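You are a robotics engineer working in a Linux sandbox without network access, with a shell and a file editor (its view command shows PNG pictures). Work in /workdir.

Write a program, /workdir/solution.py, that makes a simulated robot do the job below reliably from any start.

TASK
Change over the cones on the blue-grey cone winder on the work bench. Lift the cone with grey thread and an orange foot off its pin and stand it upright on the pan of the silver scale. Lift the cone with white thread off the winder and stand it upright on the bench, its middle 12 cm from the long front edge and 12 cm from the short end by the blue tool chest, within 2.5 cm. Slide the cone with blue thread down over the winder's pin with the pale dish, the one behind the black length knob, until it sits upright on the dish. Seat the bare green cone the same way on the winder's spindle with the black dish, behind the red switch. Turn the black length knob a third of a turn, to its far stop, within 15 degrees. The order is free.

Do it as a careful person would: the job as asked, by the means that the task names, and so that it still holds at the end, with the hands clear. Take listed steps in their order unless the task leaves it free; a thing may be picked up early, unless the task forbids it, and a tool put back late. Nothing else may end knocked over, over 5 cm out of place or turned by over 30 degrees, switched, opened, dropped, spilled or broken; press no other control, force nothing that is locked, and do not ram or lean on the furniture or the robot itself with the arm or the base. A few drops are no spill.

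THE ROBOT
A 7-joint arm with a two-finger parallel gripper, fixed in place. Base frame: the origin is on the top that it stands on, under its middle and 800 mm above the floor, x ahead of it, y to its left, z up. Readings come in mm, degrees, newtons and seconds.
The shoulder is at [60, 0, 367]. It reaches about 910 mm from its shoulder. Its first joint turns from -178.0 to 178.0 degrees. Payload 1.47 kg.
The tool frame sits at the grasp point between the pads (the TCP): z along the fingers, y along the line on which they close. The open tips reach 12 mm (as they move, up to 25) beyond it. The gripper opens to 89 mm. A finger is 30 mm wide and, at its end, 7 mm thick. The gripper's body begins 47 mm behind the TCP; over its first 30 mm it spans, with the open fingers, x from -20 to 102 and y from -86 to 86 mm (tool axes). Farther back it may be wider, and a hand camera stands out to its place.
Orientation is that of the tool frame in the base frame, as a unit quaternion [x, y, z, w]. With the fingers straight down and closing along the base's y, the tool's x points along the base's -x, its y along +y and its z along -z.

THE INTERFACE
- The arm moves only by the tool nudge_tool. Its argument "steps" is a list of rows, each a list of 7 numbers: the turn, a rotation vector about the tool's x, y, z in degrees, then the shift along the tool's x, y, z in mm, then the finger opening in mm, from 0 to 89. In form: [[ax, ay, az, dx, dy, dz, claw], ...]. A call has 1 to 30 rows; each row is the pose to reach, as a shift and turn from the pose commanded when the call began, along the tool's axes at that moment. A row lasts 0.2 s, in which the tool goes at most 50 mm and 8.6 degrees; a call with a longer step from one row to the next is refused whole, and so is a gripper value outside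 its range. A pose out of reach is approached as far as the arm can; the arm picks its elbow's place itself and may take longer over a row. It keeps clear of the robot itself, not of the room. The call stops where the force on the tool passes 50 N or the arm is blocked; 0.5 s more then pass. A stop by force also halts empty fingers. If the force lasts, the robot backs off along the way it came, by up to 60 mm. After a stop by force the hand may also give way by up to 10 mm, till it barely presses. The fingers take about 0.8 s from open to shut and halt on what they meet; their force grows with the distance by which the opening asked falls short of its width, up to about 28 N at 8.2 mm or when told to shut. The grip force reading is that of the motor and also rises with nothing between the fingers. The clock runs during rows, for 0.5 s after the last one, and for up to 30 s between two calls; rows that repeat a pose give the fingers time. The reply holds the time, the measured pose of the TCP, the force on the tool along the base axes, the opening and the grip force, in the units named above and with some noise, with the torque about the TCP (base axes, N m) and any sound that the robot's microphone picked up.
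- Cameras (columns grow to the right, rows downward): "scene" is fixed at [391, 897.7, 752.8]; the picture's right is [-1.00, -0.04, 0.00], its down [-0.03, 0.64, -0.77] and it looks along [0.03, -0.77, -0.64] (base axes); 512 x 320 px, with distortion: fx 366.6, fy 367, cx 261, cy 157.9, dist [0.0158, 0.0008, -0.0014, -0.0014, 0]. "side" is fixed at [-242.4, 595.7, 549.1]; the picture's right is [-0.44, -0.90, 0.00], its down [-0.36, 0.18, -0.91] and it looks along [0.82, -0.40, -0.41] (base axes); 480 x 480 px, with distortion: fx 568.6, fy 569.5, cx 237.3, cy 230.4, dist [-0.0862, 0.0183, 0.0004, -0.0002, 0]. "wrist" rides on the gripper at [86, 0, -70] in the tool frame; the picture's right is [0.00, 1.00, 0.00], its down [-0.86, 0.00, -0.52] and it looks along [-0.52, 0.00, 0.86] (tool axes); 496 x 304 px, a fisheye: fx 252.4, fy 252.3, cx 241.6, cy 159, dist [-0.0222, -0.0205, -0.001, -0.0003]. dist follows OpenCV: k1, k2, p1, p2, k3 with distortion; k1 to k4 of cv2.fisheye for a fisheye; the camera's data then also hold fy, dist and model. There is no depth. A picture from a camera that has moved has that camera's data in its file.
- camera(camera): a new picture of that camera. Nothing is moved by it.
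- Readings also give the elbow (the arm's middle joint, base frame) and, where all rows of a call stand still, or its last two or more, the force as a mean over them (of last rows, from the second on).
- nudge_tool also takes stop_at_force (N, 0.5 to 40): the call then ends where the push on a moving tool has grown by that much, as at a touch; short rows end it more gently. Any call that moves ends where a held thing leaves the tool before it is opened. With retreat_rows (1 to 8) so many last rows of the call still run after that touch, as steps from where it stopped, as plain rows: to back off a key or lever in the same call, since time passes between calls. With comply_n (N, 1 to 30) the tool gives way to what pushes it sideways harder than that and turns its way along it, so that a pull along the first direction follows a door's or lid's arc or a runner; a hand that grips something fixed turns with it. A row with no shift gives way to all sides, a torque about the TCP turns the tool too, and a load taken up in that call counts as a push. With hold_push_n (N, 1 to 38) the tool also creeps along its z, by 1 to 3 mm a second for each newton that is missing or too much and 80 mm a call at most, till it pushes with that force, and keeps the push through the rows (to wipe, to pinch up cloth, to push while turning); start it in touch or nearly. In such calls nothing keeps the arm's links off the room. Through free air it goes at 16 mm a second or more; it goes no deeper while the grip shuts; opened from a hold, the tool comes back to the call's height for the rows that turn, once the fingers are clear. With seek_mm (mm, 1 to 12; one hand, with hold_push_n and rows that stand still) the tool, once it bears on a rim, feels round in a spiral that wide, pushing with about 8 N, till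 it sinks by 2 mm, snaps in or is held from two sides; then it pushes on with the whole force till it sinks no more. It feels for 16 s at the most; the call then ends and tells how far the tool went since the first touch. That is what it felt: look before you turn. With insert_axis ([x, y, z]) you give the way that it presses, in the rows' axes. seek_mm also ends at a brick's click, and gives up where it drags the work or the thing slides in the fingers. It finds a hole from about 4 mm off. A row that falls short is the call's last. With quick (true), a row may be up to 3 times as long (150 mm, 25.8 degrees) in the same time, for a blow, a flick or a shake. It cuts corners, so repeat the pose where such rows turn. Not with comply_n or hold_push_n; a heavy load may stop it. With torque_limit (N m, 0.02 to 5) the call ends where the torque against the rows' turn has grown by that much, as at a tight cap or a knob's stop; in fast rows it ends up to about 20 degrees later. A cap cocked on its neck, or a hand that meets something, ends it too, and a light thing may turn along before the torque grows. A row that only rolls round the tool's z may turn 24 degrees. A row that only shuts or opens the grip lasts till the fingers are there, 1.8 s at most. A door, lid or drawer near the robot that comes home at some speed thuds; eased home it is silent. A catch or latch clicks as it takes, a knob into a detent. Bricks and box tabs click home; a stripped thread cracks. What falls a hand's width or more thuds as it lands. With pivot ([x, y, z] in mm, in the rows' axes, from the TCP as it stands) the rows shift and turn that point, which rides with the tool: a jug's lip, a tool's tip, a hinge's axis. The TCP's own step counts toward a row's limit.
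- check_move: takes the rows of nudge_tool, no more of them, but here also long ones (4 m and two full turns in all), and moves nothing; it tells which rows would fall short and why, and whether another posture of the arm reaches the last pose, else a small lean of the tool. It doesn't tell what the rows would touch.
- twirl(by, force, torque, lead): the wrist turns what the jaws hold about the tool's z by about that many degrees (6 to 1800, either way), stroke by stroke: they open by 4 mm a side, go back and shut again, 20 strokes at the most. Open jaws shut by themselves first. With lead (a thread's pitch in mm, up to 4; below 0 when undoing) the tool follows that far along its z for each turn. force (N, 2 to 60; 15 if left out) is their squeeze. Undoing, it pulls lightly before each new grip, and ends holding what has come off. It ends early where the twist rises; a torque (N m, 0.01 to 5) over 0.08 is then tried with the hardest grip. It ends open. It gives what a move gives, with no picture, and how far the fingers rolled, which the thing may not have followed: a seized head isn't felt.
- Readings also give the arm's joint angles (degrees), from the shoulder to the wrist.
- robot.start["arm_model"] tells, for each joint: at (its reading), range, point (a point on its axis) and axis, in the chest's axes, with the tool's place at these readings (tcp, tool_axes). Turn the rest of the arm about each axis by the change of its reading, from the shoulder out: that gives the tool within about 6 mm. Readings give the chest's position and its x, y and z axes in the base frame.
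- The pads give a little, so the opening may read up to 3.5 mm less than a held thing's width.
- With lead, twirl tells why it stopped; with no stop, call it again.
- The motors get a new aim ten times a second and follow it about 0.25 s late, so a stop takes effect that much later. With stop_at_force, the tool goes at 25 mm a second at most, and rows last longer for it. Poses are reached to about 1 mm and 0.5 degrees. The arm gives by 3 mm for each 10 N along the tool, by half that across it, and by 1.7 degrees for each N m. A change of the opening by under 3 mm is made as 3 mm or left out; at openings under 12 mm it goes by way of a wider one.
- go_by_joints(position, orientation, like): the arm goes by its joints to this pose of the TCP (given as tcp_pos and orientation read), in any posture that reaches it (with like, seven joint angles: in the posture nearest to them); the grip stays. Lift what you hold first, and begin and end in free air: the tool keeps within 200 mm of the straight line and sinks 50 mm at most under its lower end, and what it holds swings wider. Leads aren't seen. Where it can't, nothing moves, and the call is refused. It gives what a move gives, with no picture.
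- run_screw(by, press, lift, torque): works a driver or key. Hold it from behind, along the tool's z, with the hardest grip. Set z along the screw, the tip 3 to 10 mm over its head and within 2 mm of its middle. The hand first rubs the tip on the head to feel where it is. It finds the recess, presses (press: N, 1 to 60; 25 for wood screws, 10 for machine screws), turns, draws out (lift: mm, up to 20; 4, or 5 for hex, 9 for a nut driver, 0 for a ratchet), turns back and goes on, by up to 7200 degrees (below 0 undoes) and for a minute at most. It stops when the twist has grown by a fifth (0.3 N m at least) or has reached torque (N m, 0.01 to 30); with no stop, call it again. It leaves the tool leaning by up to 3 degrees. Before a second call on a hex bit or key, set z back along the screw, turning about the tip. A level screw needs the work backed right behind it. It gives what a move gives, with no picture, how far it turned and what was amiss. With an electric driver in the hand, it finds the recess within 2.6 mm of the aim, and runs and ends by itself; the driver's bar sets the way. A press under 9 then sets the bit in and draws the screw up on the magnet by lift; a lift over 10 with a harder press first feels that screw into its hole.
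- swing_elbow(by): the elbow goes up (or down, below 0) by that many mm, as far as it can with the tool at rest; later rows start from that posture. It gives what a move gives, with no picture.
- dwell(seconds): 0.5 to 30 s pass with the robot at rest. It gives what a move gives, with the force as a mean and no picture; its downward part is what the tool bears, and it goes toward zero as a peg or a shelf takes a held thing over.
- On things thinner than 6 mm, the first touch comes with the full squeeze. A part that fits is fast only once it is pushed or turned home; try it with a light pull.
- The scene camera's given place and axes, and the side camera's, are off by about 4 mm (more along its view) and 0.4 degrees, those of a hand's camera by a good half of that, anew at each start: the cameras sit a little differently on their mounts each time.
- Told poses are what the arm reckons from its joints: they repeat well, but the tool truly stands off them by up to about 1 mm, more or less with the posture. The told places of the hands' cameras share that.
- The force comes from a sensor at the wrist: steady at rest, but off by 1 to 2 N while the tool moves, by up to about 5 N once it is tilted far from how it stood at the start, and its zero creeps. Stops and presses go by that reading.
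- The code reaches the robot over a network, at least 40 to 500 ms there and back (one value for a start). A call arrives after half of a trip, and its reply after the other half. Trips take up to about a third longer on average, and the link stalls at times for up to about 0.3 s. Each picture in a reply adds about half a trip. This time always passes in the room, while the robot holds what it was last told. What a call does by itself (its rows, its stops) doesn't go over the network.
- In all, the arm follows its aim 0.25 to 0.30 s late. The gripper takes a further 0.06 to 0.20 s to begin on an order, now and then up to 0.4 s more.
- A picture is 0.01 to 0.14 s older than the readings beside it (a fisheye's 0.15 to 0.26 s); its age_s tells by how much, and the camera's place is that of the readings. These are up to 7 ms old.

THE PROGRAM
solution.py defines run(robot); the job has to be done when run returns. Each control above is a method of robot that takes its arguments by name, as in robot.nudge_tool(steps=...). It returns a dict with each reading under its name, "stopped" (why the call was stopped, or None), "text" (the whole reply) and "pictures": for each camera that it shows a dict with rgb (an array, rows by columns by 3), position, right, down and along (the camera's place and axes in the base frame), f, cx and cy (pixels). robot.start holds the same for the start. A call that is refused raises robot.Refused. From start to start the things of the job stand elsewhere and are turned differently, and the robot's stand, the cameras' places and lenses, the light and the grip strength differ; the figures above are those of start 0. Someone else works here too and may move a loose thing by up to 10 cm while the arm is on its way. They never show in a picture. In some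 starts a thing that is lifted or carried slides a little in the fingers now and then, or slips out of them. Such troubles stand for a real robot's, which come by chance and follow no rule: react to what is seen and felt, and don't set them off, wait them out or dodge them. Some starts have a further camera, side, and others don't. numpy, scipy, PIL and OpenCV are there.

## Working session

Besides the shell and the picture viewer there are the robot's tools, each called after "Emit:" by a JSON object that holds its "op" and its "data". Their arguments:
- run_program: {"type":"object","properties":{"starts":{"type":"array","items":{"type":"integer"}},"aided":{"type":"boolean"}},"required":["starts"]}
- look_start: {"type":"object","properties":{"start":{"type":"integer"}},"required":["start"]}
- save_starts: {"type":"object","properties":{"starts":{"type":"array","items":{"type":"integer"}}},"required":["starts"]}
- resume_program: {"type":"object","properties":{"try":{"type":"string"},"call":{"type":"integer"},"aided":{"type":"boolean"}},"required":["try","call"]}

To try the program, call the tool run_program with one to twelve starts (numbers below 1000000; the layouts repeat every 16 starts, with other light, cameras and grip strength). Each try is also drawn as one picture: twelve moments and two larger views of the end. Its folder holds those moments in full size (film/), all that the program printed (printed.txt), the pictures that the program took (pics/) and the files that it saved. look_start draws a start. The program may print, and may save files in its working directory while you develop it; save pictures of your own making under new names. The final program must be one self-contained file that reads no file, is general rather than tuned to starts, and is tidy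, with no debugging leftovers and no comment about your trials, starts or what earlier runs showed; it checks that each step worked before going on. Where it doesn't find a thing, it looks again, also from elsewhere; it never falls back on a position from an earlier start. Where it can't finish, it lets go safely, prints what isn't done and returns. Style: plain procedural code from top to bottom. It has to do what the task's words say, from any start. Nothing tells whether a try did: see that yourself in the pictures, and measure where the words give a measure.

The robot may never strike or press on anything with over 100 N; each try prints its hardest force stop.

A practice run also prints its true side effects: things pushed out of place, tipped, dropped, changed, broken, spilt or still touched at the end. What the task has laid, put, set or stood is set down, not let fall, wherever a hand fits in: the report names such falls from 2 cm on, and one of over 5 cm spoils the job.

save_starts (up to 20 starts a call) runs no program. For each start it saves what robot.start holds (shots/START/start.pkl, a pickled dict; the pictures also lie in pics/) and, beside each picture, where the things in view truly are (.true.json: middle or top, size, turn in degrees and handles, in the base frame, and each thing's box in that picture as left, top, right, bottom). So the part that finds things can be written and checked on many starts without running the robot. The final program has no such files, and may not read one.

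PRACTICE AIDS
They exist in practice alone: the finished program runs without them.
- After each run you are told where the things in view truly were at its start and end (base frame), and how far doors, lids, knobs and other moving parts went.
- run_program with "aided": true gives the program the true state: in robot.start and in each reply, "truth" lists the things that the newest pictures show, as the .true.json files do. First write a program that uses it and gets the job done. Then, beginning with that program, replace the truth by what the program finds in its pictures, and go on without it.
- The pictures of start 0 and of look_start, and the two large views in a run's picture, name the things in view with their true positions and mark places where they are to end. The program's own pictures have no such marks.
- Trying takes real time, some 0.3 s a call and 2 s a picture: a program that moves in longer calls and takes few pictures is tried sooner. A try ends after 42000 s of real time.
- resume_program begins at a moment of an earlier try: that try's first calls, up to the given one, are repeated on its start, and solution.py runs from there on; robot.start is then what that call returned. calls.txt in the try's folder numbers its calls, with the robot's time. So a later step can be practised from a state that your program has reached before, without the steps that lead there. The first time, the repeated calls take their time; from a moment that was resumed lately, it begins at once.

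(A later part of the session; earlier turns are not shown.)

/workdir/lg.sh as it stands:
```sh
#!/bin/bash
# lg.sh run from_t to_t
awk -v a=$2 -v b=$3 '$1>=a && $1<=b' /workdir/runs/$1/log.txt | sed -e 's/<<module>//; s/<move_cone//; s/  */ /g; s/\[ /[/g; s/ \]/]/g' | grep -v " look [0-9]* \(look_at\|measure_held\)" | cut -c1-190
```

Emit:
{"op": "run_program", "data": {"starts": [200,201,202,203,204,205,206,207,208,209,210,211]}}

```text
start 200: the program ran to its end; ended at 268 s after 128 calls; force stops 0; side effects: none; picture: runs/010_start200/film.png
truly, at the start (base frame, mm): wound bobbin cone middle [629.0, 99.0, 169.0], turned -135.0 degrees; bench scale pan top [296.0, 157.0, 18.0], turned -135.0 degrees; thread cone middle [749.0, 219.0, 163.0], turned -135.0 degrees; work bench top top [120.0, 21.0, 0.0], turned -135.0 degrees; thread cone middle [411.0, 436.0, 84.0], turned 119.0 degrees; winder supply pin top [749.0, 219.0, 79.0], turned -135.0 degrees; empty cone middle [304.0, 375.0, 84.0], turned -135.0 degrees; winder spindle seat top [629.0, 99.0, 85.0], turned -135.0 degrees; winder length dial middle [675.0, 315.0, 88.0], turned to 0.0 degrees (shut 0.0, open 120.0); bench scale tare button middle [183.0, 192.0, 19.0], slid to -0.0 (shut 0.0, open 2.0); bench scale middle [283.0, 170.0, 9.0], turned -135.0 degrees; gauge plunger middle [290.0, -78.0, 183.0], slid to 49.8 (shut 0.0, open 50.0); thickness gauge needle middle [264.0, -56.0, 135.0], turned to 298.8 degrees (shut -5.0, open 305.0); winder switch middle [527.0, 166.0, 88.0], turned to 0.0 degrees (shut 0.0, open 60.0)
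truly, at the end (base frame, mm): wound bobbin cone middle [296.0, 156.0, 102.0], turned -111.0 degrees; bench scale pan top [296.0, 157.0, 18.0], turned -135.0 degrees; thread cone middle [487.0, 544.0, 84.0], turned -141.0 degrees; work bench top top [120.0, 21.0, 0.0], turned -135.0 degrees; thread cone middle [750.0, 220.0, 163.0], turned 87.0 degrees; winder supply pin top [749.0, 219.0, 79.0], turned -135.0 degrees; empty cone middle [630.0, 98.0, 169.0], turned 177.0 degrees; winder spindle seat top [629.0, 99.0, 85.0], turned -135.0 degrees; winder length dial middle [675.0, 315.0, 88.0], turned to 120.0 degrees (shut 0.0, open 120.0); winder switch middle [527.0, 166.0, 88.0], turned to 0.0 degrees (shut 0.0, open 60.0); bench scale middle [283.0, 170.0, 9.0], turned -135.0 degrees
truly, parts that move: winder length dial turns from 0 (shut) to 120 (open) degrees: 0 at the start, 0 to 120 on the way, 120 at the end; bench scale tare button slides from 0 (shut) to 2 (open) mm: -0 at the start, -0 to -0 on the way, -0 at the end; gauge plunger slides from 0 (shut) to 50 (open) mm: 49.8 at the start, 49.8 to 49.8 on the way, 49.8 at the end; thickness gauge needle turns from -5 (shut) to 305 (open) degrees: 298.8 at the start, 298.8 to 298.8 on the way, 298.8 at the end; winder switch turns from 0 (shut) to 60 (open) degrees: 0 at the start, 0 to 0 on the way, 0 at the end; winder spindle turns from 0 (shut) to 360 (open) degrees: 0 at the start, -0.1 to 0 on the way, -0.1 at the end; bench power switch turns from 0 (shut) to 90 (open) degrees: 90 at the start, 90 to 90 on the way, 90 at the end
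The cones are changed over and the length knob is at its stop.

start 201: the program ran to its end; ended at 213 s after 126 calls; force stops 0; side effects: none; picture: runs/010_start201/film.png
truly, at the start (base frame, mm): wound bobbin cone middle [594.0, 64.0, 169.0], turned -135.0 degrees; bench scale pan top [260.0, 122.0, 18.0], turned -135.0 degrees; thread cone middle [714.0, 184.0, 163.0], turned -135.0 degrees; work bench top top [85.0, -14.0, 0.0], turned -135.0 degrees; thread cone middle [384.0, 385.0, 84.0], turned 48.0 degrees; winder supply pin top [714.0, 184.0, 79.0], turned -135.0 degrees; empty cone middle [269.0, 339.0, 84.0], turned -135.0 degrees; winder spindle seat top [594.0, 64.0, 85.0], turned -135.0 degrees; winder length dial middle [640.0, 279.0, 88.0], turned to 0.0 degrees (shut 0.0, open 120.0); gauge plunger middle [255.0, -113.0, 183.0], slid to 49.8 (shut 0.0, open 50.0); bench power switch middle [509.0, -311.0, 144.0], turned to 90.0 degrees (shut 0.0, open 90.0); winder plug middle [564.0, -211.0, 70.0], turned -135.0 degrees; cone winder cord middle [574.0, -112.0, 9.0]; winder spindle middle [594.0, 64.0, 98.0], turned to 0.0 degrees (shut 0.0, open 360.0); rubber stamp middle [318.0, -332.0, 39.0], turned -45.0 degrees; winder switch middle [491.0, 131.0, 88.0], turned to 0.0 degrees (shut 0.0, open 60.0)
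truly, at the end (base frame, mm): wound bobbin cone middle [260.0, 118.0, 102.0], turned -111.0 degrees; bench scale pan top [260.0, 122.0, 18.0], turned -135.0 degrees; thread cone middle [451.0, 506.0, 84.0], turned -120.0 degrees; work bench top top [85.0, -14.0, 0.0], turned -135.0 degrees; thread cone middle [715.0, 182.0, 163.0], turned 15.0 degrees; winder supply pin top [714.0, 184.0, 79.0], turned -135.0 degrees; empty cone middle [595.0, 63.0, 169.0], turned 172.0 degrees; winder spindle seat top [594.0, 64.0, 85.0], turned -135.0 degrees; winder length dial middle [640.0, 279.0, 88.0], turned to 120.0 degrees (shut 0.0, open 120.0); winder switch middle [491.0, 131.0, 88.0], turned to 0.0 degrees (shut 0.0, open 60.0); bench scale middle [247.0, 134.0, 9.0], turned -135.0 degrees
truly, parts that move: winder length dial turns from 0 (shut) to 120 (open) degrees: 0 at the start, 0 to 120 on the way, 120 at the end; gauge plunger slides from 0 (shut) to 50 (open) mm: 49.8 at the start, 49.8 to 49.8 on the way, 49.8 at the end; bench power switch turns from 0 (shut) to 90 (open) degrees: 90 at the start, 90 to 90 on the way, 90 at the end; winder spindle turns from 0 (shut) to 360 (open) degrees: 0 at the start, -0.6 to 0.1 on the way, 0.1 at the end; winder switch turns from 0 (shut) to 60 (open) degrees: 0 at the start, 0 to 0 on the way, 0 at the end; bench scale tare button slides from 0 (shut) to 2 (open) mm: -0 at the start, -0 to -0 on the way, -0 at the end; thickness gauge needle turns from -5 (shut) to 305 (open) degrees: 298.8 at the start, 298.8 to 298.8 on the way, 298.8 at the end
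The cones are changed over and the length knob is at its stop.

start 202: the program ran to its end; ended at 246 s after 128 calls; force stops 0; side effects: none; picture: runs/010_start202/film.png
truly, at the start (base frame, mm): wound bobbin cone middle [665.0, 64.0, 169.0], turned -135.0 degrees; bench scale pan top [331.0, 122.0, 18.0], turned -135.0 degrees; thread cone middle [785.0, 184.0, 163.0], turned -135.0 degrees; work bench top top [156.0, -14.0, 0.0], turned -135.0 degrees; thread cone middle [473.0, 384.0, 84.0], turned -131.0 degrees; winder supply pin top [785.0, 184.0, 79.0], turned -135.0 degrees; empty cone middle [351.0, 339.0, 84.0], turned 47.0 degrees; winder spindle seat top [665.0, 64.0, 85.0], turned -135.0 degrees; winder length dial middle [711.0, 279.0, 88.0], turned to 0.0 degrees (shut 0.0, open 120.0); winder switch middle [562.0, 131.0, 88.0], turned to 0.0 degrees (shut 0.0, open 60.0); winder spindle middle [665.0, 64.0, 98.0], turned to 0.0 degrees (shut 0.0, open 360.0)
truly, at the end (base frame, mm): wound bobbin cone middle [330.0, 122.0, 102.0], turned -126.0 degrees; bench scale pan top [331.0, 122.0, 18.0], turned -135.0 degrees; thread cone middle [521.0, 510.0, 84.0], turned -118.0 degrees; work bench top top [156.0, -14.0, 0.0], turned -135.0 degrees; thread cone middle [786.0, 184.0, 163.0], turned -161.0 degrees; winder supply pin top [785.0, 184.0, 79.0], turned -135.0 degrees; empty cone middle [666.0, 63.0, 169.0], turned 3.0 degrees; winder spindle seat top [665.0, 64.0, 85.0], turned -135.0 degrees; winder length dial middle [711.0, 279.0, 88.0], turned to 120.0 degrees (shut 0.0, open 120.0); winder switch middle [562.0, 131.0, 88.0], turned to 0.0 degrees (shut 0.0, open 60.0); bench scale middle [318.0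, 134.0, 9.0], turned -135.0 degrees
truly, parts that move: winder length dial turns from 0 (shut) to 120 (open) degrees: 0 at the start, 0 to 120 on the way, 120 at the end; winder switch turns from 0 (shut) to 60 (open) degrees: 0 at the start, 0 to 0 on the way, 0 at the end; winder spindle turns from 0 (shut) to 360 (open) degrees: 0 at the start, -1 to 0 on the way, -1 at the end; bench scale tare button slides from 0 (shut) to 2 (open) mm: -0 at the start, -0 to -0 on the way, -0 at the end; gauge plunger slides from 0 (shut) to 50 (open) mm: 49.8 at the start, 49.8 to 49.8 on the way, 49.8 at the end; thickness gauge needle turns from -5 (shut) to 305 (open) degrees: 298.8 at the start, 298.8 to 298.8 on the way, 298.8 at the end; bench power switch turns from 0 (shut) to 90 (open) degrees: 90 at the start, 90 to 90 on the way, 90 at the end
The cones are changed over and the length knob is at its stop.

start 203: the program ran to its end; ended at 212 s after 128 calls; force stops 0; side effects: none; picture: runs/010_start203/film.png
truly, at the start (base frame, mm): wound bobbin cone middle [665.0, 134.0, 169.0], turned -135.0 degrees; bench scale pan top [331.0, 192.0, 18.0], turned -135.0 degrees; thread cone middle [785.0, 255.0, 163.0], turned -135.0 degrees; work bench top top [156.0, 57.0, 0.0], turned -135.0 degrees; thread cone middle [490.0, 436.0, 84.0], turned -101.0 degrees; winder supply pin top [785.0, 255.0, 79.0], turned -135.0 degrees; empty cone middle [317.0, 426.0, 84.0], turned 137.0 degrees; winder spindle seat top [665.0, 134.0, 85.0], turned -135.0 degrees; winder length dial middle [711.0, 350.0, 88.0], turned to 0.0 degrees (shut 0.0, open 120.0); bench scale tare button middle [218.0, 227.0, 19.0], slid to -0.0 (shut 0.0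, open 2.0)
truly, at the end (base frame, mm): wound bobbin cone middle [330.0, 193.0, 102.0], turned -113.0 degrees; bench scale pan top [331.0, 192.0, 18.0], turned -135.0 degrees; thread cone middle [522.0, 580.0, 84.0], turned -101.0 degrees; work bench top top [156.0, 57.0, 0.0], turned -135.0 degrees; thread cone middle [785.0, 255.0, 163.0], turned -129.0 degrees; winder supply pin top [785.0, 255.0, 79.0], turned -135.0 degrees; empty cone middle [665.0, 134.0, 169.0], turned 89.0 degrees; winder spindle seat top [665.0, 134.0, 85.0], turned -135.0 degrees; winder length dial middle [711.0, 350.0, 88.0], turned to 120.0 degrees (shut 0.0, open 120.0); winder switch middle [562.0, 202.0, 88.0], turned to 0.0 degrees (shut 0.0, open 60.0); bench scale middle [318.0, 205.0, 9.0], turned -135.0 degrees
truly, parts that move: winder length dial turns from 0 (shut) to 120 (open) degrees: 0 at the start, 0 to 120 on the way, 120 at the end; bench scale tare button slides from 0 (shut) to 2 (open) mm: -0 at the start, -0 to -0 on the way, -0 at the end; winder switch turns from 0 (shut) to 60 (open) degrees: 0 at the start, 0 to 0 on the way, 0 at the end; gauge plunger slides from 0 (shut) to 50 (open) mm: 49.8 at the start, 49.8 to 49.8 on the way, 49.8 at the end; thickness gauge needle turns from -5 (shut) to 305 (open) degrees: 298.8 at the start, 298.8 to 298.8 on the way, 298.8 at the end; winder spindle turns from 0 (shut) to 360 (open) degrees: 0 at the start, -1 to 0 on the way, -0.6 at the end; bench power switch turns from 0 (shut) to 90 (open) degrees: 90 at the start, 90 to 90 on the way, 90 at the end
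The cones are changed over and the length knob is at its stop.

start 204: the program ran to its end; ended at 223 s after 128 calls; force stops 0; side effects: none; picture: runs/010_start204/film.png
truly, at the start (base frame, mm): wound bobbin cone middle [594.0, 64.0, 169.0], turned -135.0 degrees; bench scale pan top [260.0, 122.0, 18.0], turned -135.0 degrees; thread cone middle [714.0, 184.0, 163.0], turned -135.0 degrees; work bench top top [85.0, -14.0, 0.0], turned -135.0 degrees; thread cone middle [458.0, 334.0, 84.0], turned -130.0 degrees; winder supply pin top [714.0, 184.0, 79.0], turned -135.0 degrees; empty cone middle [286.0, 319.0, 84.0], turned 141.0 degrees; winder spindle seat top [594.0, 64.0, 85.0], turned -135.0 degrees; winder length dial middle [640.0, 279.0, 88.0], turned to 0.0 degrees (shut 0.0, open 120.0); winder switch middle [491.0, 131.0, 88.0], turned to 0.0 degrees (shut 0.0, open 60.0); gauge plunger middle [255.0, -113.0, 183.0], slid to 49.8 (shut 0.0, open 50.0); winder spindle middle [594.0, 64.0, 98.0], turned to 0.0 degrees (shut 0.0, open 360.0); winder plug middle [564.0, -211.0, 70.0], turned -135.0 degrees; cone winder cord middle [574.0, -112.0, 9.0]; bench scale middle [247.0, 134.0, 9.0], turned -135.0 degrees; bench power switch middle [509.0, -311.0, 144.0], turned to 90.0 degrees (shut 0.0, open 90.0)
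truly, at the end (base frame, mm): wound bobbin cone middle [264.0, 119.0, 102.0], turned -109.0 degrees; bench scale pan top [260.0, 122.0, 18.0], turned -135.0 degrees; thread cone middle [452.0, 507.0, 84.0], turned -100.0 degrees; work bench top top [85.0, -14.0, 0.0], turned -135.0 degrees; thread cone middle [713.0, 183.0, 163.0], turned -152.0 degrees; winder supply pin top [714.0, 184.0, 79.0], turned -135.0 degrees; empty cone middle [593.0, 63.0, 169.0], turned 93.0 degrees; winder spindle seat top [594.0, 64.0, 85.0], turned -135.0 degrees; winder length dial middle [640.0, 279.0, 88.0], turned to 120.0 degrees (shut 0.0, open 120.0); winder switch middle [491.0, 131.0, 88.0], turned to 0.0 degrees (shut 0.0, open 60.0); bench scale middle [247.0, 134.0, 9.0], turned -135.0 degrees
truly, parts that move: winder length dial turns from 0 (shut) to 120 (open) degrees: 0 at the start, 0 to 120 on the way, 120 at the end; winder switch turns from 0 (shut) to 60 (open) degrees: 0 at the start, 0 to 0 on the way, 0 at the end; gauge plunger slides from 0 (shut) to 50 (open) mm: 49.8 at the start, 49.8 to 49.8 on the way, 49.8 at the end; winder spindle turns from 0 (shut) to 360 (open) degrees: 0 at the start, -0.6 to 0 on the way, -0.5 at the end; bench power switch turns from 0 (shut) to 90 (open) degrees: 90 at the start, 90 to 90 on the way, 90 at the end; bench scale tare button slides from 0 (shut) to 2 (open) mm: -0 at the start, -0 to -0 on the way, -0 at the end; thickness gauge needle turns from -5 (shut) to 305 (open) degrees: 298.8 at the start, 298.8 to 298.8 on the way, 298.8 at the end
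The cones are changed over and the length knob is at its stop.

start 205: the program ran to its end; ended at 302 s after 149 calls; force stops 0; side effects: none; picture: runs/010_start205/film.png
truly, at the start (base frame, mm): wound bobbin cone middle [629.0, 99.0, 169.0], turned -135.0 degrees; bench scale pan top [296.0, 157.0, 18.0], turned -135.0 degrees; thread cone middle [749.0, 219.0, 163.0], turned -135.0 degrees; work bench top top [120.0, 21.0, 0.0], turned -135.0 degrees; thread cone middle [467.0, 382.0, 84.0], turned -135.0 degrees; winder supply pin top [749.0, 219.0, 79.0], turned -135.0 degrees; empty cone middle [331.0, 351.0, 84.0], turned 33.0 degrees; winder spindle seat top [629.0, 99.0, 85.0], turned -135.0 degrees; winder length dial middle [675.0, 315.0, 88.0], turned to 0.0 degrees (shut 0.0, open 120.0); gauge plunger middle [290.0, -78.0, 183.0], slid to 49.8 (shut 0.0, open 50.0); winder switch middle [527.0, 166.0, 88.0], turned to 0.0 degrees (shut 0.0, open 60.0); winder spindle middle [629.0, 99.0, 98.0], turned to 0.0 degrees (shut 0.0, open 360.0); bench scale middle [283.0, 170.0, 9.0], turned -135.0 degrees
truly, at the end (base frame, mm): wound bobbin cone middle [294.0, 155.0, 102.0], turned -112.0 degrees; bench scale pan top [296.0, 157.0, 18.0], turned -135.0 degrees; thread cone middle [486.0, 543.0, 84.0], turned -101.0 degrees; work bench top top [120.0, 21.0, 0.0], turned -135.0 degrees; thread cone middle [749.0, 221.0, 163.0], turned -161.0 degrees; winder supply pin top [749.0, 219.0, 79.0], turned -135.0 degrees; empty cone middle [630.0, 99.0, 169.0], turned 4.0 degrees; winder spindle seat top [629.0, 99.0, 85.0], turned -135.0 degrees; winder length dial middle [675.0, 315.0, 88.0], turned to 120.0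 degrees (shut 0.0, open 120.0); winder switch middle [527.0, 166.0, 88.0], turned to 0.0 degrees (shut 0.0, open 60.0); bench scale middle [283.0, 170.0, 9.0], turned -135.0 degrees
truly, parts that move: winder length dial turns from 0 (shut) to 120 (open) degrees: 0 at the start, 0 to 120 on the way, 120 at the end; gauge plunger slides from 0 (shut) to 50 (open) mm: 49.8 at the start, 49.8 to 49.8 on the way, 49.8 at the end; winder switch turns from 0 (shut) to 60 (open) degrees: 0 at the start, 0 to 0 on the way, 0 at the end; winder spindle turns from 0 (shut) to 360 (open) degrees: 0 at the start, -0.7 to 0 on the way, -0.7 at the end; bench scale tare button slides from 0 (shut) to 2 (open) mm: -0 at the start, -0 to -0 on the way, -0 at the end; thickness gauge needle turns from -5 (shut) to 305 (open) degrees: 298.8 at the start, 298.8 to 298.8 on the way, 298.8 at the end; bench power switch turns from 0 (shut) to 90 (open) degrees: 90 at the start, 90 to 90 on the way, 90 at the end
Trouble: the fingers missed the green cone.
The cones are changed over and the length knob is at its stop.

start 206: the program ran to its end; ended at 225 s after 122 calls; force stops 0; side effects: none; picture: runs/010_start206/film.png
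truly, at the start (base frame, mm): wound bobbin cone middle [629.0, 99.0, 169.0], turned -135.0 degrees; bench scale pan top [296.0, 157.0, 18.0], turned -135.0 degrees; thread cone middle [728.0, 168.0, 162.0], turned 151.0 degrees; work bench top top [120.0, 21.0, 0.0], turned -135.0 degrees; thread cone middle [467.0, 382.0, 84.0], turned -135.0 degrees; winder supply pin top [749.0, 219.0, 79.0], turned -135.0 degrees; empty cone middle [310.0, 405.0, 84.0], turned -173.0 degrees; winder spindle seat top [629.0, 99.0, 85.0], turned -135.0 degrees; winder length dial middle [675.0, 315.0, 88.0], turned to 0.0 degrees (shut 0.0, open 120.0); gauge plunger middle [290.0, -78.0, 183.0], slid to 49.8 (shut 0.0, open 50.0); winder switch middle [527.0, 166.0, 88.0], turned to 0.0 degrees (shut 0.0, open 60.0); bench scale middle [283.0, 170.0, 9.0], turned -135.0 degrees
truly, at the end (base frame, mm): wound bobbin cone middle [295.0, 158.0, 102.0], turned -112.0 degrees; bench scale pan top [296.0, 157.0, 18.0], turned -135.0 degrees; thread cone middle [486.0, 543.0, 84.0], turned -154.0 degrees; work bench top top [120.0, 21.0, 0.0], turned -135.0 degrees; thread cone middle [750.0, 221.0, 163.0], turned -161.0 degrees; winder supply pin top [749.0, 219.0, 79.0], turned -135.0 degrees; empty cone middle [630.0, 100.0, 169.0], turned 137.0 degrees; winder spindle seat top [629.0, 99.0, 85.0], turned -135.0 degrees; winder length dial middle [675.0, 315.0, 88.0], turned to 120.0 degrees (shut 0.0, open 120.0); winder switch middle [527.0, 166.0, 88.0], turned to 0.0 degrees (shut 0.0, open 60.0); bench scale middle [283.0, 170.0, 9.0], turned -135.0 degrees
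truly, parts that move: winder length dial turns from 0 (shut) to 120 (open) degrees: 0 at the start, 0 to 120 on the way, 120 at the end; gauge plunger slides from 0 (shut) to 50 (open) mm: 49.8 at the start, 49.8 to 49.8 on the way, 49.8 at the end; winder switch turns from 0 (shut) to 60 (open) degrees: 0 at the start, 0 to 0 on the way, 0 at the end; bench scale tare button slides from 0 (shut) to 2 (open) mm: -0 at the start, -0 to -0 on the way, -0 at the end; thickness gauge needle turns from -5 (shut) to 305 (open) degrees: 298.8 at the start, 298.8 to 298.8 on the way, 298.8 at the end; winder spindle turns from 0 (shut) to 360 (open) degrees: 0 at the start, -0.6 to 0 on the way, -0.6 at the end; bench power switch turns from 0 (shut) to 90 (open) degrees: 90 at the start, 90 to 90 on the way, 90 at the end
The cones are changed over and the length knob is at its stop.

start 207: the program ran to its end; ended at 264 s after 124 calls; force stops 0; side effects: none; picture: runs/010_start207/film.png
truly, at the start (base frame, mm): wound bobbin cone middle [665.0, 134.0, 169.0], turned -135.0 degrees; bench scale pan top [331.0, 192.0, 18.0], turned -135.0 degrees; thread cone middle [740.0, 215.0, 162.0], turned 139.0 degrees; work bench top top [156.0, 57.0, 0.0], turned -135.0 degrees; thread cone middle [502.0, 395.0, 84.0], turned -83.0 degrees; winder supply pin top [785.0, 255.0, 79.0], turned -135.0 degrees; empty cone middle [339.0, 410.0, 84.0], turned -135.0 degrees; winder spindle seat top [665.0, 134.0, 85.0], turned -135.0 degrees; winder length dial middle [711.0, 350.0, 88.0], turned to 0.0 degrees (shut 0.0, open 120.0); gauge plunger middle [325.0, -42.0, 183.0], slid to 49.8 (shut 0.0, open 50.0); winder switch middle [562.0, 202.0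, 88.0], turned to 0.0 degrees (shut 0.0, open 60.0); bench scale middle [318.0, 205.0, 9.0], turned -135.0 degrees; bench power switch middle [580.0, -240.0, 144.0], turned to 90.0 degrees (shut 0.0, open 90.0); winder spindle middle [665.0, 134.0, 98.0], turned to 0.0 degrees (shut 0.0, open 360.0); bench scale tare button middle [218.0, 227.0, 19.0], slid to -0.0 (shut 0.0, open 2.0)
truly, at the end (base frame, mm): wound bobbin cone middle [330.0, 195.0, 102.0], turned -112.0 degrees; bench scale pan top [331.0, 192.0, 18.0], turned -135.0 degrees; thread cone middle [523.0, 579.0, 84.0], turned 172.0 degrees; work bench top top [156.0, 57.0, 0.0], turned -135.0 degrees; thread cone middle [783.0, 255.0, 163.0], turned -104.0 degrees; winder supply pin top [785.0, 255.0, 79.0], turned -135.0 degrees; empty cone middle [665.0, 134.0, 169.0], turned -180.0 degrees; winder spindle seat top [665.0, 134.0, 85.0], turned -135.0 degrees; winder length dial middle [711.0, 350.0, 88.0], turned to 120.0 degrees (shut 0.0, open 120.0); winder switch middle [562.0, 202.0, 88.0], turned to 0.0 degrees (shut 0.0, open 60.0); bench scale middle [318.0, 205.0, 9.0], turned -135.0 degrees
truly, parts that move: winder length dial turns from 0 (shut) to 120 (open) degrees: 0 at the start, 0 to 120 on the way, 120 at the end; gauge plunger slides from 0 (shut) to 50 (open) mm: 49.8 at the start, 49.8 to 49.8 on the way, 49.8 at the end; winder switch turns from 0 (shut) to 60 (open) degrees: 0 at the start, 0 to 0 on the way, 0 at the end; bench power switch turns from 0 (shut) to 90 (open) degrees: 90 at the start, 90 to 90 on the way, 90 at the end; winder spindle turns from 0 (shut) to 360 (open) degrees: 0 at the start, -0.9 to 0 on the way, -0.9 at the end; bench scale tare button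 slides from 0 (shut) to 2 (open) mm: -0 at the start, -0 to -0 on the way, -0 at the end; thickness gauge needle turns from -5 (shut) to 305 (open) degrees: 298.8 at the start, 298.8 to 298.8 on the way, 298.8 at the end
The cones are changed over and the length knob is at its stop.

start 208: the program ran to its end; ended at 236 s after 133 calls; force stops 0; side effects: none; picture: runs/010_start208/film.png
truly, at the start (base frame, mm): wound bobbin cone middle [665.0, 64.0, 169.0], turned -135.0 degrees; bench scale pan top [331.0, 122.0, 18.0], turned -135.0 degrees; thread cone middle [785.0, 184.0, 163.0], turned -135.0 degrees; work bench top top [156.0, -14.0, 0.0], turned -135.0 degrees; thread cone middle [480.0, 385.0, 84.0], turned -57.0 degrees; winder supply pin top [785.0, 184.0, 79.0], turned -135.0 degrees; empty cone middle [298.0, 375.0, 84.0], turned 54.0 degrees; winder spindle seat top [665.0, 64.0, 85.0], turned -135.0 degrees; winder length dial middle [711.0, 279.0, 88.0], turned to 0.0 degrees (shut 0.0, open 120.0); gauge plunger middle [325.0, -113.0, 183.0], slid to 49.8 (shut 0.0, open 50.0); winder switch middle [562.0, 131.0, 88.0], turned to 0.0 degrees (shut 0.0, open 60.0); winder spindle middle [665.0, 64.0, 98.0], turned to 0.0 degrees (shut 0.0, open 360.0); bench scale middle [318.0, 134.0, 9.0], turned -135.0 degrees
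truly, at the end (base frame, mm): wound bobbin cone middle [331.0, 120.0, 102.0], turned -118.0 degrees; bench scale pan top [331.0, 122.0, 18.0], turned -135.0 degrees; thread cone middle [522.0, 507.0, 84.0], turned -125.0 degrees; work bench top top [156.0, -14.0, 0.0], turned -135.0 degrees; thread cone middle [785.0, 183.0, 163.0], turned -82.0 degrees; winder supply pin top [785.0, 184.0, 79.0], turned -135.0 degrees; empty cone middle [666.0, 62.0, 169.0], turned 5.0 degrees; winder spindle seat top [665.0, 64.0, 85.0], turned -135.0 degrees; winder length dial middle [711.0, 279.0, 88.0], turned to 120.0 degrees (shut 0.0, open 120.0); winder switch middle [562.0, 131.0, 88.0], turned to 0.0 degrees (shut 0.0, open 60.0); bench scale middle [318.0, 134.0, 9.0], turned -135.0 degrees
truly, parts that move: winder length dial turns from 0 (shut) to 120 (open) degrees: 0 at the start, 0 to 120 on the way, 120 at the end; gauge plunger slides from 0 (shut) to 50 (open) mm: 49.8 at the start, 49.8 to 49.8 on the way, 49.8 at the end; winder switch turns from 0 (shut) to 60 (open) degrees: 0 at the start, 0 to 0 on the way, 0 at the end; winder spindle turns from 0 (shut) to 360 (open) degrees: 0 at the start, -0.4 to 0 on the way, -0.4 at the end; bench scale tare button slides from 0 (shut) to 2 (open) mm: -0 at the start, -0 to -0 on the way, -0 at the end; thickness gauge needle turns from -5 (shut) to 305 (open) degrees: 298.8 at the start, 298.8 to 298.8 on the way, 298.8 at the end; bench power switch turns from 0 (shut) to 90 (open) degrees: 90 at the start, 90 to 90 on the way, 90 at the end
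The cones are changed over and the length knob is at its stop.

start 209: the program ran to its end; ended at 211 s after 127 calls; force stops 0; side effects: none; picture: runs/010_start209/film.png
truly, at the start (base frame, mm): wound bobbin cone middle [629.0, 99.0, 169.0], turned -135.0 degrees; bench scale pan top [296.0, 157.0, 18.0], turned -135.0 degrees; thread cone middle [750.0, 219.0, 163.0], turned -135.0 degrees; work bench top top [120.0, 21.0, 0.0], turned -135.0 degrees; thread cone middle [457.0, 409.0, 84.0], turned 50.0 degrees; winder supply pin top [750.0, 219.0, 79.0], turned -135.0 degrees; empty cone middle [304.0, 375.0, 84.0], turned -135.0 degrees; winder spindle seat top [629.0, 99.0, 85.0], turned -135.0 degrees; winder length dial middle [675.0, 315.0, 88.0], turned to 0.0 degrees (shut 0.0, open 120.0); bench scale tare button middle [183.0, 192.0, 19.0], slid to -0.0 (shut 0.0, open 2.0); bench scale middle [283.0, 170.0, 9.0], turned -135.0 degrees
truly, at the end (base frame, mm): wound bobbin cone middle [296.0, 155.0, 102.0], turned -111.0 degrees; bench scale pan top [296.0, 157.0, 18.0], turned -135.0 degrees; thread cone middle [487.0, 541.0, 84.0], turned -111.0 degrees; work bench top top [120.0, 21.0, 0.0], turned -135.0 degrees; thread cone middle [749.0, 218.0, 163.0], turned 21.0 degrees; winder supply pin top [750.0, 219.0, 79.0], turned -135.0 degrees; empty cone middle [630.0, 98.0, 169.0], turned 177.0 degrees; winder spindle seat top [629.0, 99.0, 85.0], turned -135.0 degrees; winder length dial middle [675.0, 315.0, 88.0], turned to 120.0 degrees (shut 0.0, open 120.0); winder switch middle [527.0, 166.0, 88.0], turned to 0.0 degrees (shut 0.0, open 60.0); bench scale middle [283.0, 170.0, 9.0], turned -135.0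 degrees
truly, parts that move: winder length dial turns from 0 (shut) to 120 (open) degrees: 0 at the start, 0 to 120 on the way, 120 at the end; bench scale tare button slides from 0 (shut) to 2 (open) mm: -0 at the start, -0 to -0 on the way, -0 at the end; winder switch turns from 0 (shut) to 60 (open) degrees: 0 at the start, 0 to 0 on the way, 0 at the end; gauge plunger slides from 0 (shut) to 50 (open) mm: 49.8 at the start, 49.8 to 49.8 on the way, 49.8 at the end; thickness gauge needle turns from -5 (shut) to 305 (open) degrees: 298.8 at the start, 298.8 to 298.8 on the way, 298.8 at the end; winder spindle turns from 0 (shut) to 360 (open) degrees: 0 at the start, -0.3 to 1.3 on the way, 1.2 at the end; bench power switch turns from 0 (shut) to 90 (open) degrees: 90 at the start, 90 to 90 on the way, 90 at the end
The cones are changed over and the length knob is at its stop.

start 210: the program ran to its end; ended at 256 s after 128 calls; force stops 0; side effects: none; picture: runs/010_start210/film.png
truly, at the start (base frame, mm): wound bobbin cone middle [629.0, 99.0, 169.0], turned -135.0 degrees; bench scale pan top [296.0, 157.0, 18.0], turned -135.0 degrees; thread cone middle [749.0, 219.0, 163.0], turned -135.0 degrees; work bench top top [120.0, 21.0, 0.0], turned -135.0 degrees; thread cone middle [435.0, 426.0, 84.0], turned -52.0 degrees; winder supply pin top [749.0, 219.0, 79.0], turned -135.0 degrees; empty cone middle [304.0, 375.0, 84.0], turned -135.0 degrees; winder spindle seat top [629.0, 99.0, 85.0], turned -135.0 degrees; winder length dial middle [675.0, 315.0, 88.0], turned to 0.0 degrees (shut 0.0, open 120.0)
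truly, at the end (base frame, mm): wound bobbin cone middle [296.0, 156.0, 102.0], turned -112.0 degrees; bench scale pan top [296.0, 157.0, 18.0], turned -135.0 degrees; thread cone middle [486.0, 545.0, 84.0], turned -129.0 degrees; work bench top top [120.0, 21.0, 0.0], turned -135.0 degrees; thread cone middle [750.0, 220.0, 163.0], turned -83.0 degrees; winder supply pin top [749.0, 219.0, 79.0], turned -135.0 degrees; empty cone middle [631.0, 99.0, 169.0], turned 175.0 degrees; winder spindle seat top [629.0, 99.0, 85.0], turned -135.0 degrees; winder length dial middle [675.0, 315.0, 88.0], turned to 120.0 degrees (shut 0.0, open 120.0); winder switch middle [527.0, 166.0, 88.0], turned to 0.0 degrees (shut 0.0, open 60.0); bench scale middle [283.0, 170.0, 9.0], turned -135.0 degrees
truly, parts that move: winder length dial turns from 0 (shut) to 120 (open) degrees: 0 at the start, 0 to 120 on the way, 120 at the end; winder switch turns from 0 (shut) to 60 (open) degrees: 0 at the start, 0 to 0 on the way, 0 at the end; bench scale tare button slides from 0 (shut) to 2 (open) mm: -0 at the start, -0 to -0 on the way, -0 at the end; gauge plunger slides from 0 (shut) to 50 (open) mm: 49.8 at the start, 49.8 to 49.8 on the way, 49.8 at the end; thickness gauge needle turns from -5 (shut) to 305 (open) degrees: 298.8 at the start, 298.8 to 298.8 on the way, 298.8 at the end; winder spindle turns from 0 (shut) to 360 (open) degrees: 0 at the start, -0.1 to 0 on the way, -0.1 at the end; bench power switch turns from 0 (shut) to 90 (open) degrees: 90 at the start, 90 to 90 on the way, 90 at the end
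The cones are changed over and the length knob is at its stop.

start 211: the program ran to its end; ended at 284 s after 147 calls; force stops 0; side effects: none; picture: runs/010_start211/film.png
truly, at the start (base frame, mm): wound bobbin cone middle [665.0, 64.0, 169.0], turned -135.0 degrees; bench scale pan top [331.0, 122.0, 18.0], turned -135.0 degrees; thread cone middle [785.0, 184.0, 163.0], turned -135.0 degrees; work bench top top [156.0, -14.0, 0.0], turned -135.0 degrees; thread cone middle [523.0, 348.0, 84.0], turned 134.0 degrees; winder supply pin top [785.0, 184.0, 79.0], turned -135.0 degrees; empty cone middle [382.0, 321.0, 84.0], turned -119.0 degrees; winder spindle seat top [665.0, 64.0, 85.0], turned -135.0 degrees; winder length dial middle [711.0, 279.0, 88.0], turned to 0.0 degrees (shut 0.0, open 120.0); gauge plunger middle [325.0, -113.0, 183.0], slid to 49.8 (shut 0.0, open 50.0); winder switch middle [562.0, 131.0, 88.0], turned to 0.0 degrees (shut 0.0, open 60.0); bench scale middle [318.0, 134.0, 9.0], turned -135.0 degrees; winder spindle middle [665.0, 64.0, 98.0], turned to 0.0 degrees (shut 0.0, open 360.0); bench power switch middle [580.0, -311.0, 144.0], turned to 90.0 degrees (shut 0.0, open 90.0); winder plug middle [635.0, -211.0, 70.0], turned -135.0 degrees; bench scale tare button middle [218.0, 156.0, 19.0], slid to -0.0 (shut 0.0, open 2.0)
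truly, at the end (base frame, mm): wound bobbin cone middle [332.0, 122.0, 102.0], turned -117.0 degrees; bench scale pan top [331.0, 122.0, 18.0], turned -135.0 degrees; thread cone middle [524.0, 508.0, 84.0], turned -106.0 degrees; work bench top top [156.0, -14.0, 0.0], turned -135.0 degrees; thread cone middle [785.0, 184.0, 163.0], turned 115.0 degrees; winder supply pin top [785.0, 184.0, 79.0], turned -135.0 degrees; empty cone middle [665.0, 62.0, 169.0], turned -158.0 degrees; winder spindle seat top [665.0, 64.0, 85.0], turned -135.0 degrees; winder length dial middle [711.0, 279.0, 88.0], turned to 120.0 degrees (shut 0.0, open 120.0); winder switch middle [562.0, 131.0, 88.0], turned to 0.0 degrees (shut 0.0, open 60.0); bench scale middle [318.0, 134.0, 9.0], turned -135.0 degrees
truly, parts that move: winder length dial turns from 0 (shut) to 120 (open) degrees: 0 at the start, 0 to 120 on the way, 120 at the end; gauge plunger slides from 0 (shut) to 50 (open) mm: 49.8 at the start, 49.8 to 49.8 on the way, 49.8 at the end; winder switch turns from 0 (shut) to 60 (open) degrees: 0 at the start, 0 to 0 on the way, 0 at the end; winder spindle turns from 0 (shut) to 360 (open) degrees: 0 at the start, 0 to 0.1 on the way, 0.1 at the end; bench power switch turns from 0 (shut) to 90 (open) degrees: 90 at the start, 90 to 90 on the way, 90 at the end; bench scale tare button slides from 0 (shut) to 2 (open) mm: -0 at the start, -0 to -0 on the way, -0 at the end; thickness gauge needle turns from -5 (shut) to 305 (open) degrees: 298.8 at the start, 298.8 to 298.8 on the way, 298.8 at the end
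Trouble: the white cone has slid in the fingers.
The cones are changed over and the length knob is at its stop.
```

```bash
cd /workdir && grep TROUBLE runs/010_*/log.txt; grep -h "measure_winder" runs/010_*/log.txt | cut -c1-150; grep "find_scale" runs/010_*/log.txt | cut -c1-120
```

```text
runs/010_start205/log.txt:142.8 TROUBLE the fingers missed the green cone
runs/010_start211/log.txt:100.6 TROUBLE the white cone has slid in the fingers
 18.1    measure_winder True [ 630.    99.3 -134.9] [-0.7  0.2  4.5 -0.2  0.1 -0.1] (0.2s)
 18.2    measure_winder True [ 594.6   62.2 -134.8] [ 0.6 -0.2 -6.8  0.  -0.   0.3] (0.2s)
 16.7    measure_winder True [ 665.    64.  -135.1] [-0.2  1.3  5.9 -0.  -0.   0.2] (0.2s)
 14.8    measure_winder True [ 663.   135.2 -135. ] [ 0.8  0.6  0.6 -0.1 -0.   0. ] (0.2s)
 15.5    measure_winder True [ 594.2   61.8 -135. ] [ 2.2 -0.1  2.3 -0.  -0.2 -0.1] (0.2s)
 16.9    measure_winder True [ 628.2   99.9 -134.9] [ 0.2  0.6  2.1 -0.1 -0.2 -0. ] (0.2s)
 15.2    measure_winder True [ 630.2   99.5 -135. ] [ 0.5  0.8  1.9 -0.2 -0.1  0.1] (0.2s)
 20.2    measure_winder True [ 664.4  135.3 -135.1] [-0.2 -1.8  1.4 -0.3  0.1  0.2] (0.2s)
 14.5    measure_winder True [ 664.2   61.9 -135. ] [-0.2 -0.1 -0.2 -0.2 -0.1  0.1] (0.2s)
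 14.6    measure_winder True [ 628.5   96.8 -135. ] [ 0.2 -0.4 -3.1  0.2 -0.2 -0.1] (0.2s)
 17.5    measure_winder True [ 630.    99.7 -135.1] [ 1.7  1.1 -3.8  0.1 -0.1  0.1] (0.2s)
 18.1    measure_winder True [ 665.4   63.6 -135.1] [-1.1 -0.5  0.3 -0.   0.2  0. ] (0.2s)
runs/010_start200/log.txt: 18.1    find_scale [ 196.2 -295.6    0. ] -135.4 (1.8s)
runs/010_start200/log.txt:266.6    find_scale [ 195.5 -294.3    0. ] -134.4 (1.6s)
runs/010_start201/log.txt: 18.2    find_scale [ 195.6 -293.9    0. ] -135.2 (1.8s)
runs/010_start201/log.txt:212.8    find_scale [ 195.  -293.9    0. ] -134.1 (1.6s)
runs/010_start202/log.txt: 16.7    find_scale [ 196.4 -295.     0. ] -135.9 (1.8s)
runs/010_start202/log.txt:244.9    find_scale [ 194.9 -294.6    0. ] -135.2 (1.6s)
runs/010_start203/log.txt: 14.8    find_scale [ 196.3 -295.8    0. ] -135.5 (1.7s)
runs/010_start203/log.txt:211.8    find_scale [ 194.8 -296.8    0. ] -134.2 (1.6s)
runs/010_start204/log.txt: 15.5    find_scale [ 196.  -294.5    0. ] -135.1 (1.7s)
runs/010_start204/log.txt:222.0    find_scale [ 194.8 -294.9    0. ] -134.7 (1.7s)
runs/010_start205/log.txt: 16.9    find_scale [ 197.2 -294.7    0. ] -135.3 (1.9s)
runs/010_start205/log.txt:301.0    find_scale [ 194.8 -294.4    0. ] -135.3 (1.9s)
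runs/010_start206/log.txt: 15.2    find_scale [ 196.  -296.7    0. ] -135.9 (1.8s)
runs/010_start206/log.txt:223.9    find_scale [ 194.2 -294.1    0. ] -135.9 (1.8s)
runs/010_start207/log.txt: 20.2    find_scale [ 195.4 -296.6    0. ] -135.2 (1.7s)
runs/010_start207/log.txt:263.0    find_scale [ 195.4 -293.9    0. ] -135.0 (1.6s)
runs/010_start208/log.txt: 14.5    find_scale [ 196.  -294.9    0. ] -136.0 (1.5s)
runs/010_start208/log.txt:235.3    find_scale [ 195.5 -294.5    0. ] -136.5 (1.7s)
runs/010_start209/log.txt: 14.6    find_scale [ 194.9 -294.6    0. ] -135.3 (1.6s)
runs/010_start209/log.txt:210.4    find_scale [ 195.1 -293.     0. ] -135.4 (1.6s)
runs/010_start210/log.txt: 17.5    find_scale [ 196.6 -294.5    0. ] -135.3 (1.7s)
runs/010_start210/log.txt:255.1    find_scale [ 195.5 -294.2    0. ] -135.3 (1.6s)
runs/010_start211/log.txt: 18.1    find_scale [ 195.2 -294.7    0. ] -135.0 (1.7s)
runs/010_start211/log.txt:282.6    find_scale [ 194.8 -293.6    0. ] -135.3 (1.6s)
```

```bash
cd /workdir && t=$(grep TROUBLE runs/010_start205/log.txt | head -1 | awk '{print int($1)}'); ./lg.sh 010_start205 $((t-30)) $((t+50))
```

```text
112.9 #58 release<put n 6 [-141.3 -457.2 105.3] yaw 14 pitch 35 F [0.0, -0.3, -0.3] w 63.2 q [85 45 -23 107 -93 29 -36] 
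112.9 #59 look 25 release<put
112.9 find_cone ('white', 1, [0.9, 0.9], '[-213.9 -415.3 0.] tilt 0.0 ') (0.1s)
112.9 next_step green (0.0s)
112.9 best_pose yaw 15 pitch 90 z 128 open 58 gap 50.0 (0.1s)
112.9 best_pose yaw 15 pitch 90 z 270 open 58 gap 50.0 (0.0s)
112.9 plan_route [[-28, -438, 218], [85, -420, 270]] gap 39 (0.2s)
117.1 #60 travel<approach<take n 10 [85.7 -420.9 270.2] yaw 15 pitch 90 F [-0.2, -0.2, -0.5] w 58.3 q [67 -10 -9 138 -2 52 -135] 
117.1 find_cone ('green', 1, [0.9, 0.93], '[32.9 -389.1 0.] tilt 0.0 ') (0.1s)
117.1 find_cone ('green', 1, [0.9, 0.93], '[33. -389.2 0.] tilt 0.0 ') (0.1s)
117.1 best_pose yaw 15 pitch 90 z 128 open 58 gap 50.0 (0.1s)
117.1 plan_route [[73, -413, 255], [33, -389, 208]] gap 27 (0.0s)
120.9 #63 travel<approach<take n 3 [32.9 -388.3 207.3] yaw 14 pitch 90 F [-0.3, -0.3, -0.4] w 58.3 q [64 5 -12 132 2 43 -143] 
120.9 find_cone ('green', 1, [0.94, 0.94, 0.94], '[38.7 -338.1 46.] tilt 102.1 ') (0.5s)
120.9 find_cone ('green', 1, [0.75, 0.84], '[38.6 -337.4 46.] tilt 102.1 ') (0.1s)
120.9 best_pose yaw 169 pitch 60 z 38 open 58 gap 1.4 (0.2s)
120.9 best_pose yaw 1 pitch 90 z 219 open 58 gap 50.0 (0.0s)
120.9 plan_route [[32, -371, 210], [30, -320, 219]] gap 50 (0.0s)
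125.1 #66 travel<approach<take n 3 [30.3 -320.1 219.8] yaw 1 pitch 90 F [-0.3, -0.2, -0.2] w 58.3 q [59 4 -16 132 2 45 -138] 
125.1 find_cone ('green', 1, [0.78, 0.85], '[35.7 -329. 46.] tilt 102.1 ') (0.1s)
125.1 find_cone ('green', 1, [0.78, 0.85], '[35.9 -329.3 46.] tilt 102.1 ') (0.1s)
125.1 best_pose yaw 170 pitch 60 z 38 open 58 gap 1.4 (0.2s)
125.1 plan_route [[25, -297, 192], [7, -229, 108]] gap 24 (0.1s)
134.3 #69 travel<take n 30 [8.5 -234.6 115.4] yaw -178 pitch 62 F [-0.2, -0.3, 0.0] w 58.3 q [52 24 -26 129 68 40 -33] 
135.7 #70 travel<take n 2 [7.9 -229. 107.3] yaw 170 pitch 61 F [-0.3, 0.0, -0.3] w 58.3 q [53 25 -27 131 78 37 -31] 
139.8 #71 take<_run_code n 8 [-21.8 -255.1 38.2] yaw 171 pitch 60 F [-0.3, -0.4, -0.2] w 58.3 q [51 38 -20 122 91 34 -39] 
139.8 #72 look 32 glance_round<take
139.8 find_cone ('white', 1, [0.76, 0.76], '[-214. -408.9 0.] tilt 0.0 ') (0.1s)
139.8 find_cone ('grey', 1, [0.77, 0.77], '[194.7 -270.1 18.] tilt 0.0 ') (0.1s)
139.8 find_cone ('blue', 1, [0.8, 0.81], '[-86.1 -308.9 0.] tilt 0.0 ') (0.1s)
142.8 #73 set_fingers<take n 1 [-21.4 -255.2 38.1] yaw 171 pitch 60 F [-0.2, -0.5, -0.1] w 0.0 q [51 38 -20 123 91 34 -39] 
142.8 TROUBLE the fingers missed the green cone
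146.9 #74 let_go<_run_code n 9 [7.3 -228.4 107.9] yaw 171 pitch 60 F [-0.2, -0.4, -0.4] w 0.0 q [53 25 -26 131 78 36 -32] 
146.9 next_step green (0.0s)
146.9 plan_route [[57, -235, 176], [207, -253, 380]] gap 47 (0.1s)
153.9 #75 travel<look_from<search n 30 [193.6 -251.7 363.7] yaw -13 pitch 88 F [0.2, -0.2, 0.1] w 0.0 q [67 -42 -29 142 -20 79 -118] 
155.2 #76 travel<look_from<search n 2 [207.9 -253. 380.1] yaw -1 pitch 90 F [-0.1, -0.3, -0.5] w 0.0 q [68 -48 -28 142 -21 83 -127] 
155.2 #77 look 33 look_from<search
157.8 #78 travel<look_from<search n 0 [207.6 -253.1 379.9] yaw -2 pitch 90 F [-0.1, -0.2, -0.3] w 0.0 q [34 -41 -4 143 -3 78 -147] 
157.8 plan_route [[204, -302, 380], [193, -448, 380]] gap 50 (0.0s)
160.3 #79 travel<look_from<search n 7 [193.5 -448.5 380.6] yaw 38 pitch 90 F [0.0, -0.2, -0.2] w 0.0 q [54 -36 10 139 6 76 -157] 
160.3 #80 look 34 look_from<search
160.3 find_cone ('green', 2, [0.89, 0.89, 0.9], '[5.6 -307.9 0.] tilt 0.0 ') (0.8s)
160.3 next_step green (0.0s)
160.3 best_pose yaw 4 pitch 90 z 128 open 58 gap 26.5 (0.1s)
160.3 best_pose yaw 4 pitch 90 z 270 open 58 gap 50.0 (0.0s)
160.3 plan_route [[158, -423, 353], [51, -347, 270]] gap 50 (0.0s)
164.4 #81 travel<approach<take n 6 [50.6 -345.3 269.9] yaw 4 pitch 90 F [-0.1, -0.1, -0.3] w 58.0 q [41 -5 6 133 1 52 -138] 
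164.4 find_cone ('green', 1, [0.9, 0.95], '[4.8 -308.3 0.] tilt 0.0 ') (0.1s)
164.4 find_cone ('green', 1, [0.9, 0.95], '[4.7 -308.2 0.] tilt 0.0 ') (0.1s)
164.4 best_pose yaw 4 pitch 90 z 128 open 58 gap 25.7 (0.1s)
164.4 plan_route [[39, -336, 254], [5, -308, 208]] gap 27 (0.0s)
168.0 #84 travel<approach<take n 3 [4. -307.7 208.3] yaw 4 pitch 90 F [0.3, -0.3, -0.3] w 58.0 q [38 9 4 127 -1 44 -141] 
168.0 find_cone ('green', 1, [0.93, 0.95], '[4.3 -308.5 0.] tilt 0.0 ') (0.1s)
168.0 find_cone ('green', 1, [0.93, 0.95], '[4.2 -308.5 0.] tilt 0.0 ') (0.1s)
168.0 find_cone ('green', 2, [0.94, 0.96], '[4.3 -308.3 0.] tilt 0.0 ') (0.2s)
168.0 best_pose yaw 4 pitch 90 z 128 open 58 gap 25.3 (0.1s)
168.0 plan_route [[4, -308, 208], [4, -308, 208]] gap 27 (0.0s)
171.7 #87 travel<take n 1 [5. -309.1 208.4] yaw 4 pitch 90 F [0.1, -0.4, -0.3] w 58.0 q [38 9 4 127 -1 44 -141] 
175.8 #88 take<_run_code n 9 [4.4 -308.2 127.8] yaw 4 pitch 90 F [0.0, -0.3, 0.0] w 58.0 q [38 19 4 129 -3 31 -140] 
175.8 #89 look 39 glance_round<take
175.8 find_cone ('white', 1, [0.76, 0.76], '[-214. -409. 0.] tilt 0.0 ') (0.1s)
175.8 find_cone ('grey', 1, [0.76, 0.76], '[194.1 -270.7 18.] tilt 0.0 ') (0.1s)
175.8 find_cone ('blue', 1, [0.78, 0.78], '[-86.6 -309.4 0.] tilt 0.0 ') (0.1s)
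175.8 #90 look 40 take<_run_code
179.7 #91 set_fingers<take n 1 [4.4 -308.2 128.1] yaw 4 pitch 90 F [-0.1, -0.3, 0.0] w 33.9 q [38 19 4 129 -3 31 -140] 
183.9 #92 lift_clear<_run_code n 10 [46.5 -350.8 166.] yaw 4 pitch 90 F [0.2, -0.1, -0.3] w 33.9 q [40 8 8 138 -2 34 -135] 
183.9 measure_held ([0.97, 0.97], '[1.6 0. 131.3] pitch 90.0 foot [47. -351.9 34.7] tilt 0.3 ') (0.1s)
183.9 best_pose yaw -28 pitch 90 z 216 open 52 gap 19.1 (0.0s)
183.9 plan_route [[5, -237, 230], [-11, -119, 301], [0, 2, 357]] gap 31 (0.4s)
189.4 #94 travel<put n 12 [-1.4 1.1 357.8] yaw -28 pitch 90 F [0.1, -0.3, -0.2] w 33.9 q [19 21 -12 85 4 75 -144] 
189.4 measure_held ([0.95], '[2.8 0. 126.3] pitch 90.0 foot [0. -1.5 231.5] tilt 0.3 ') (0.1s)
```

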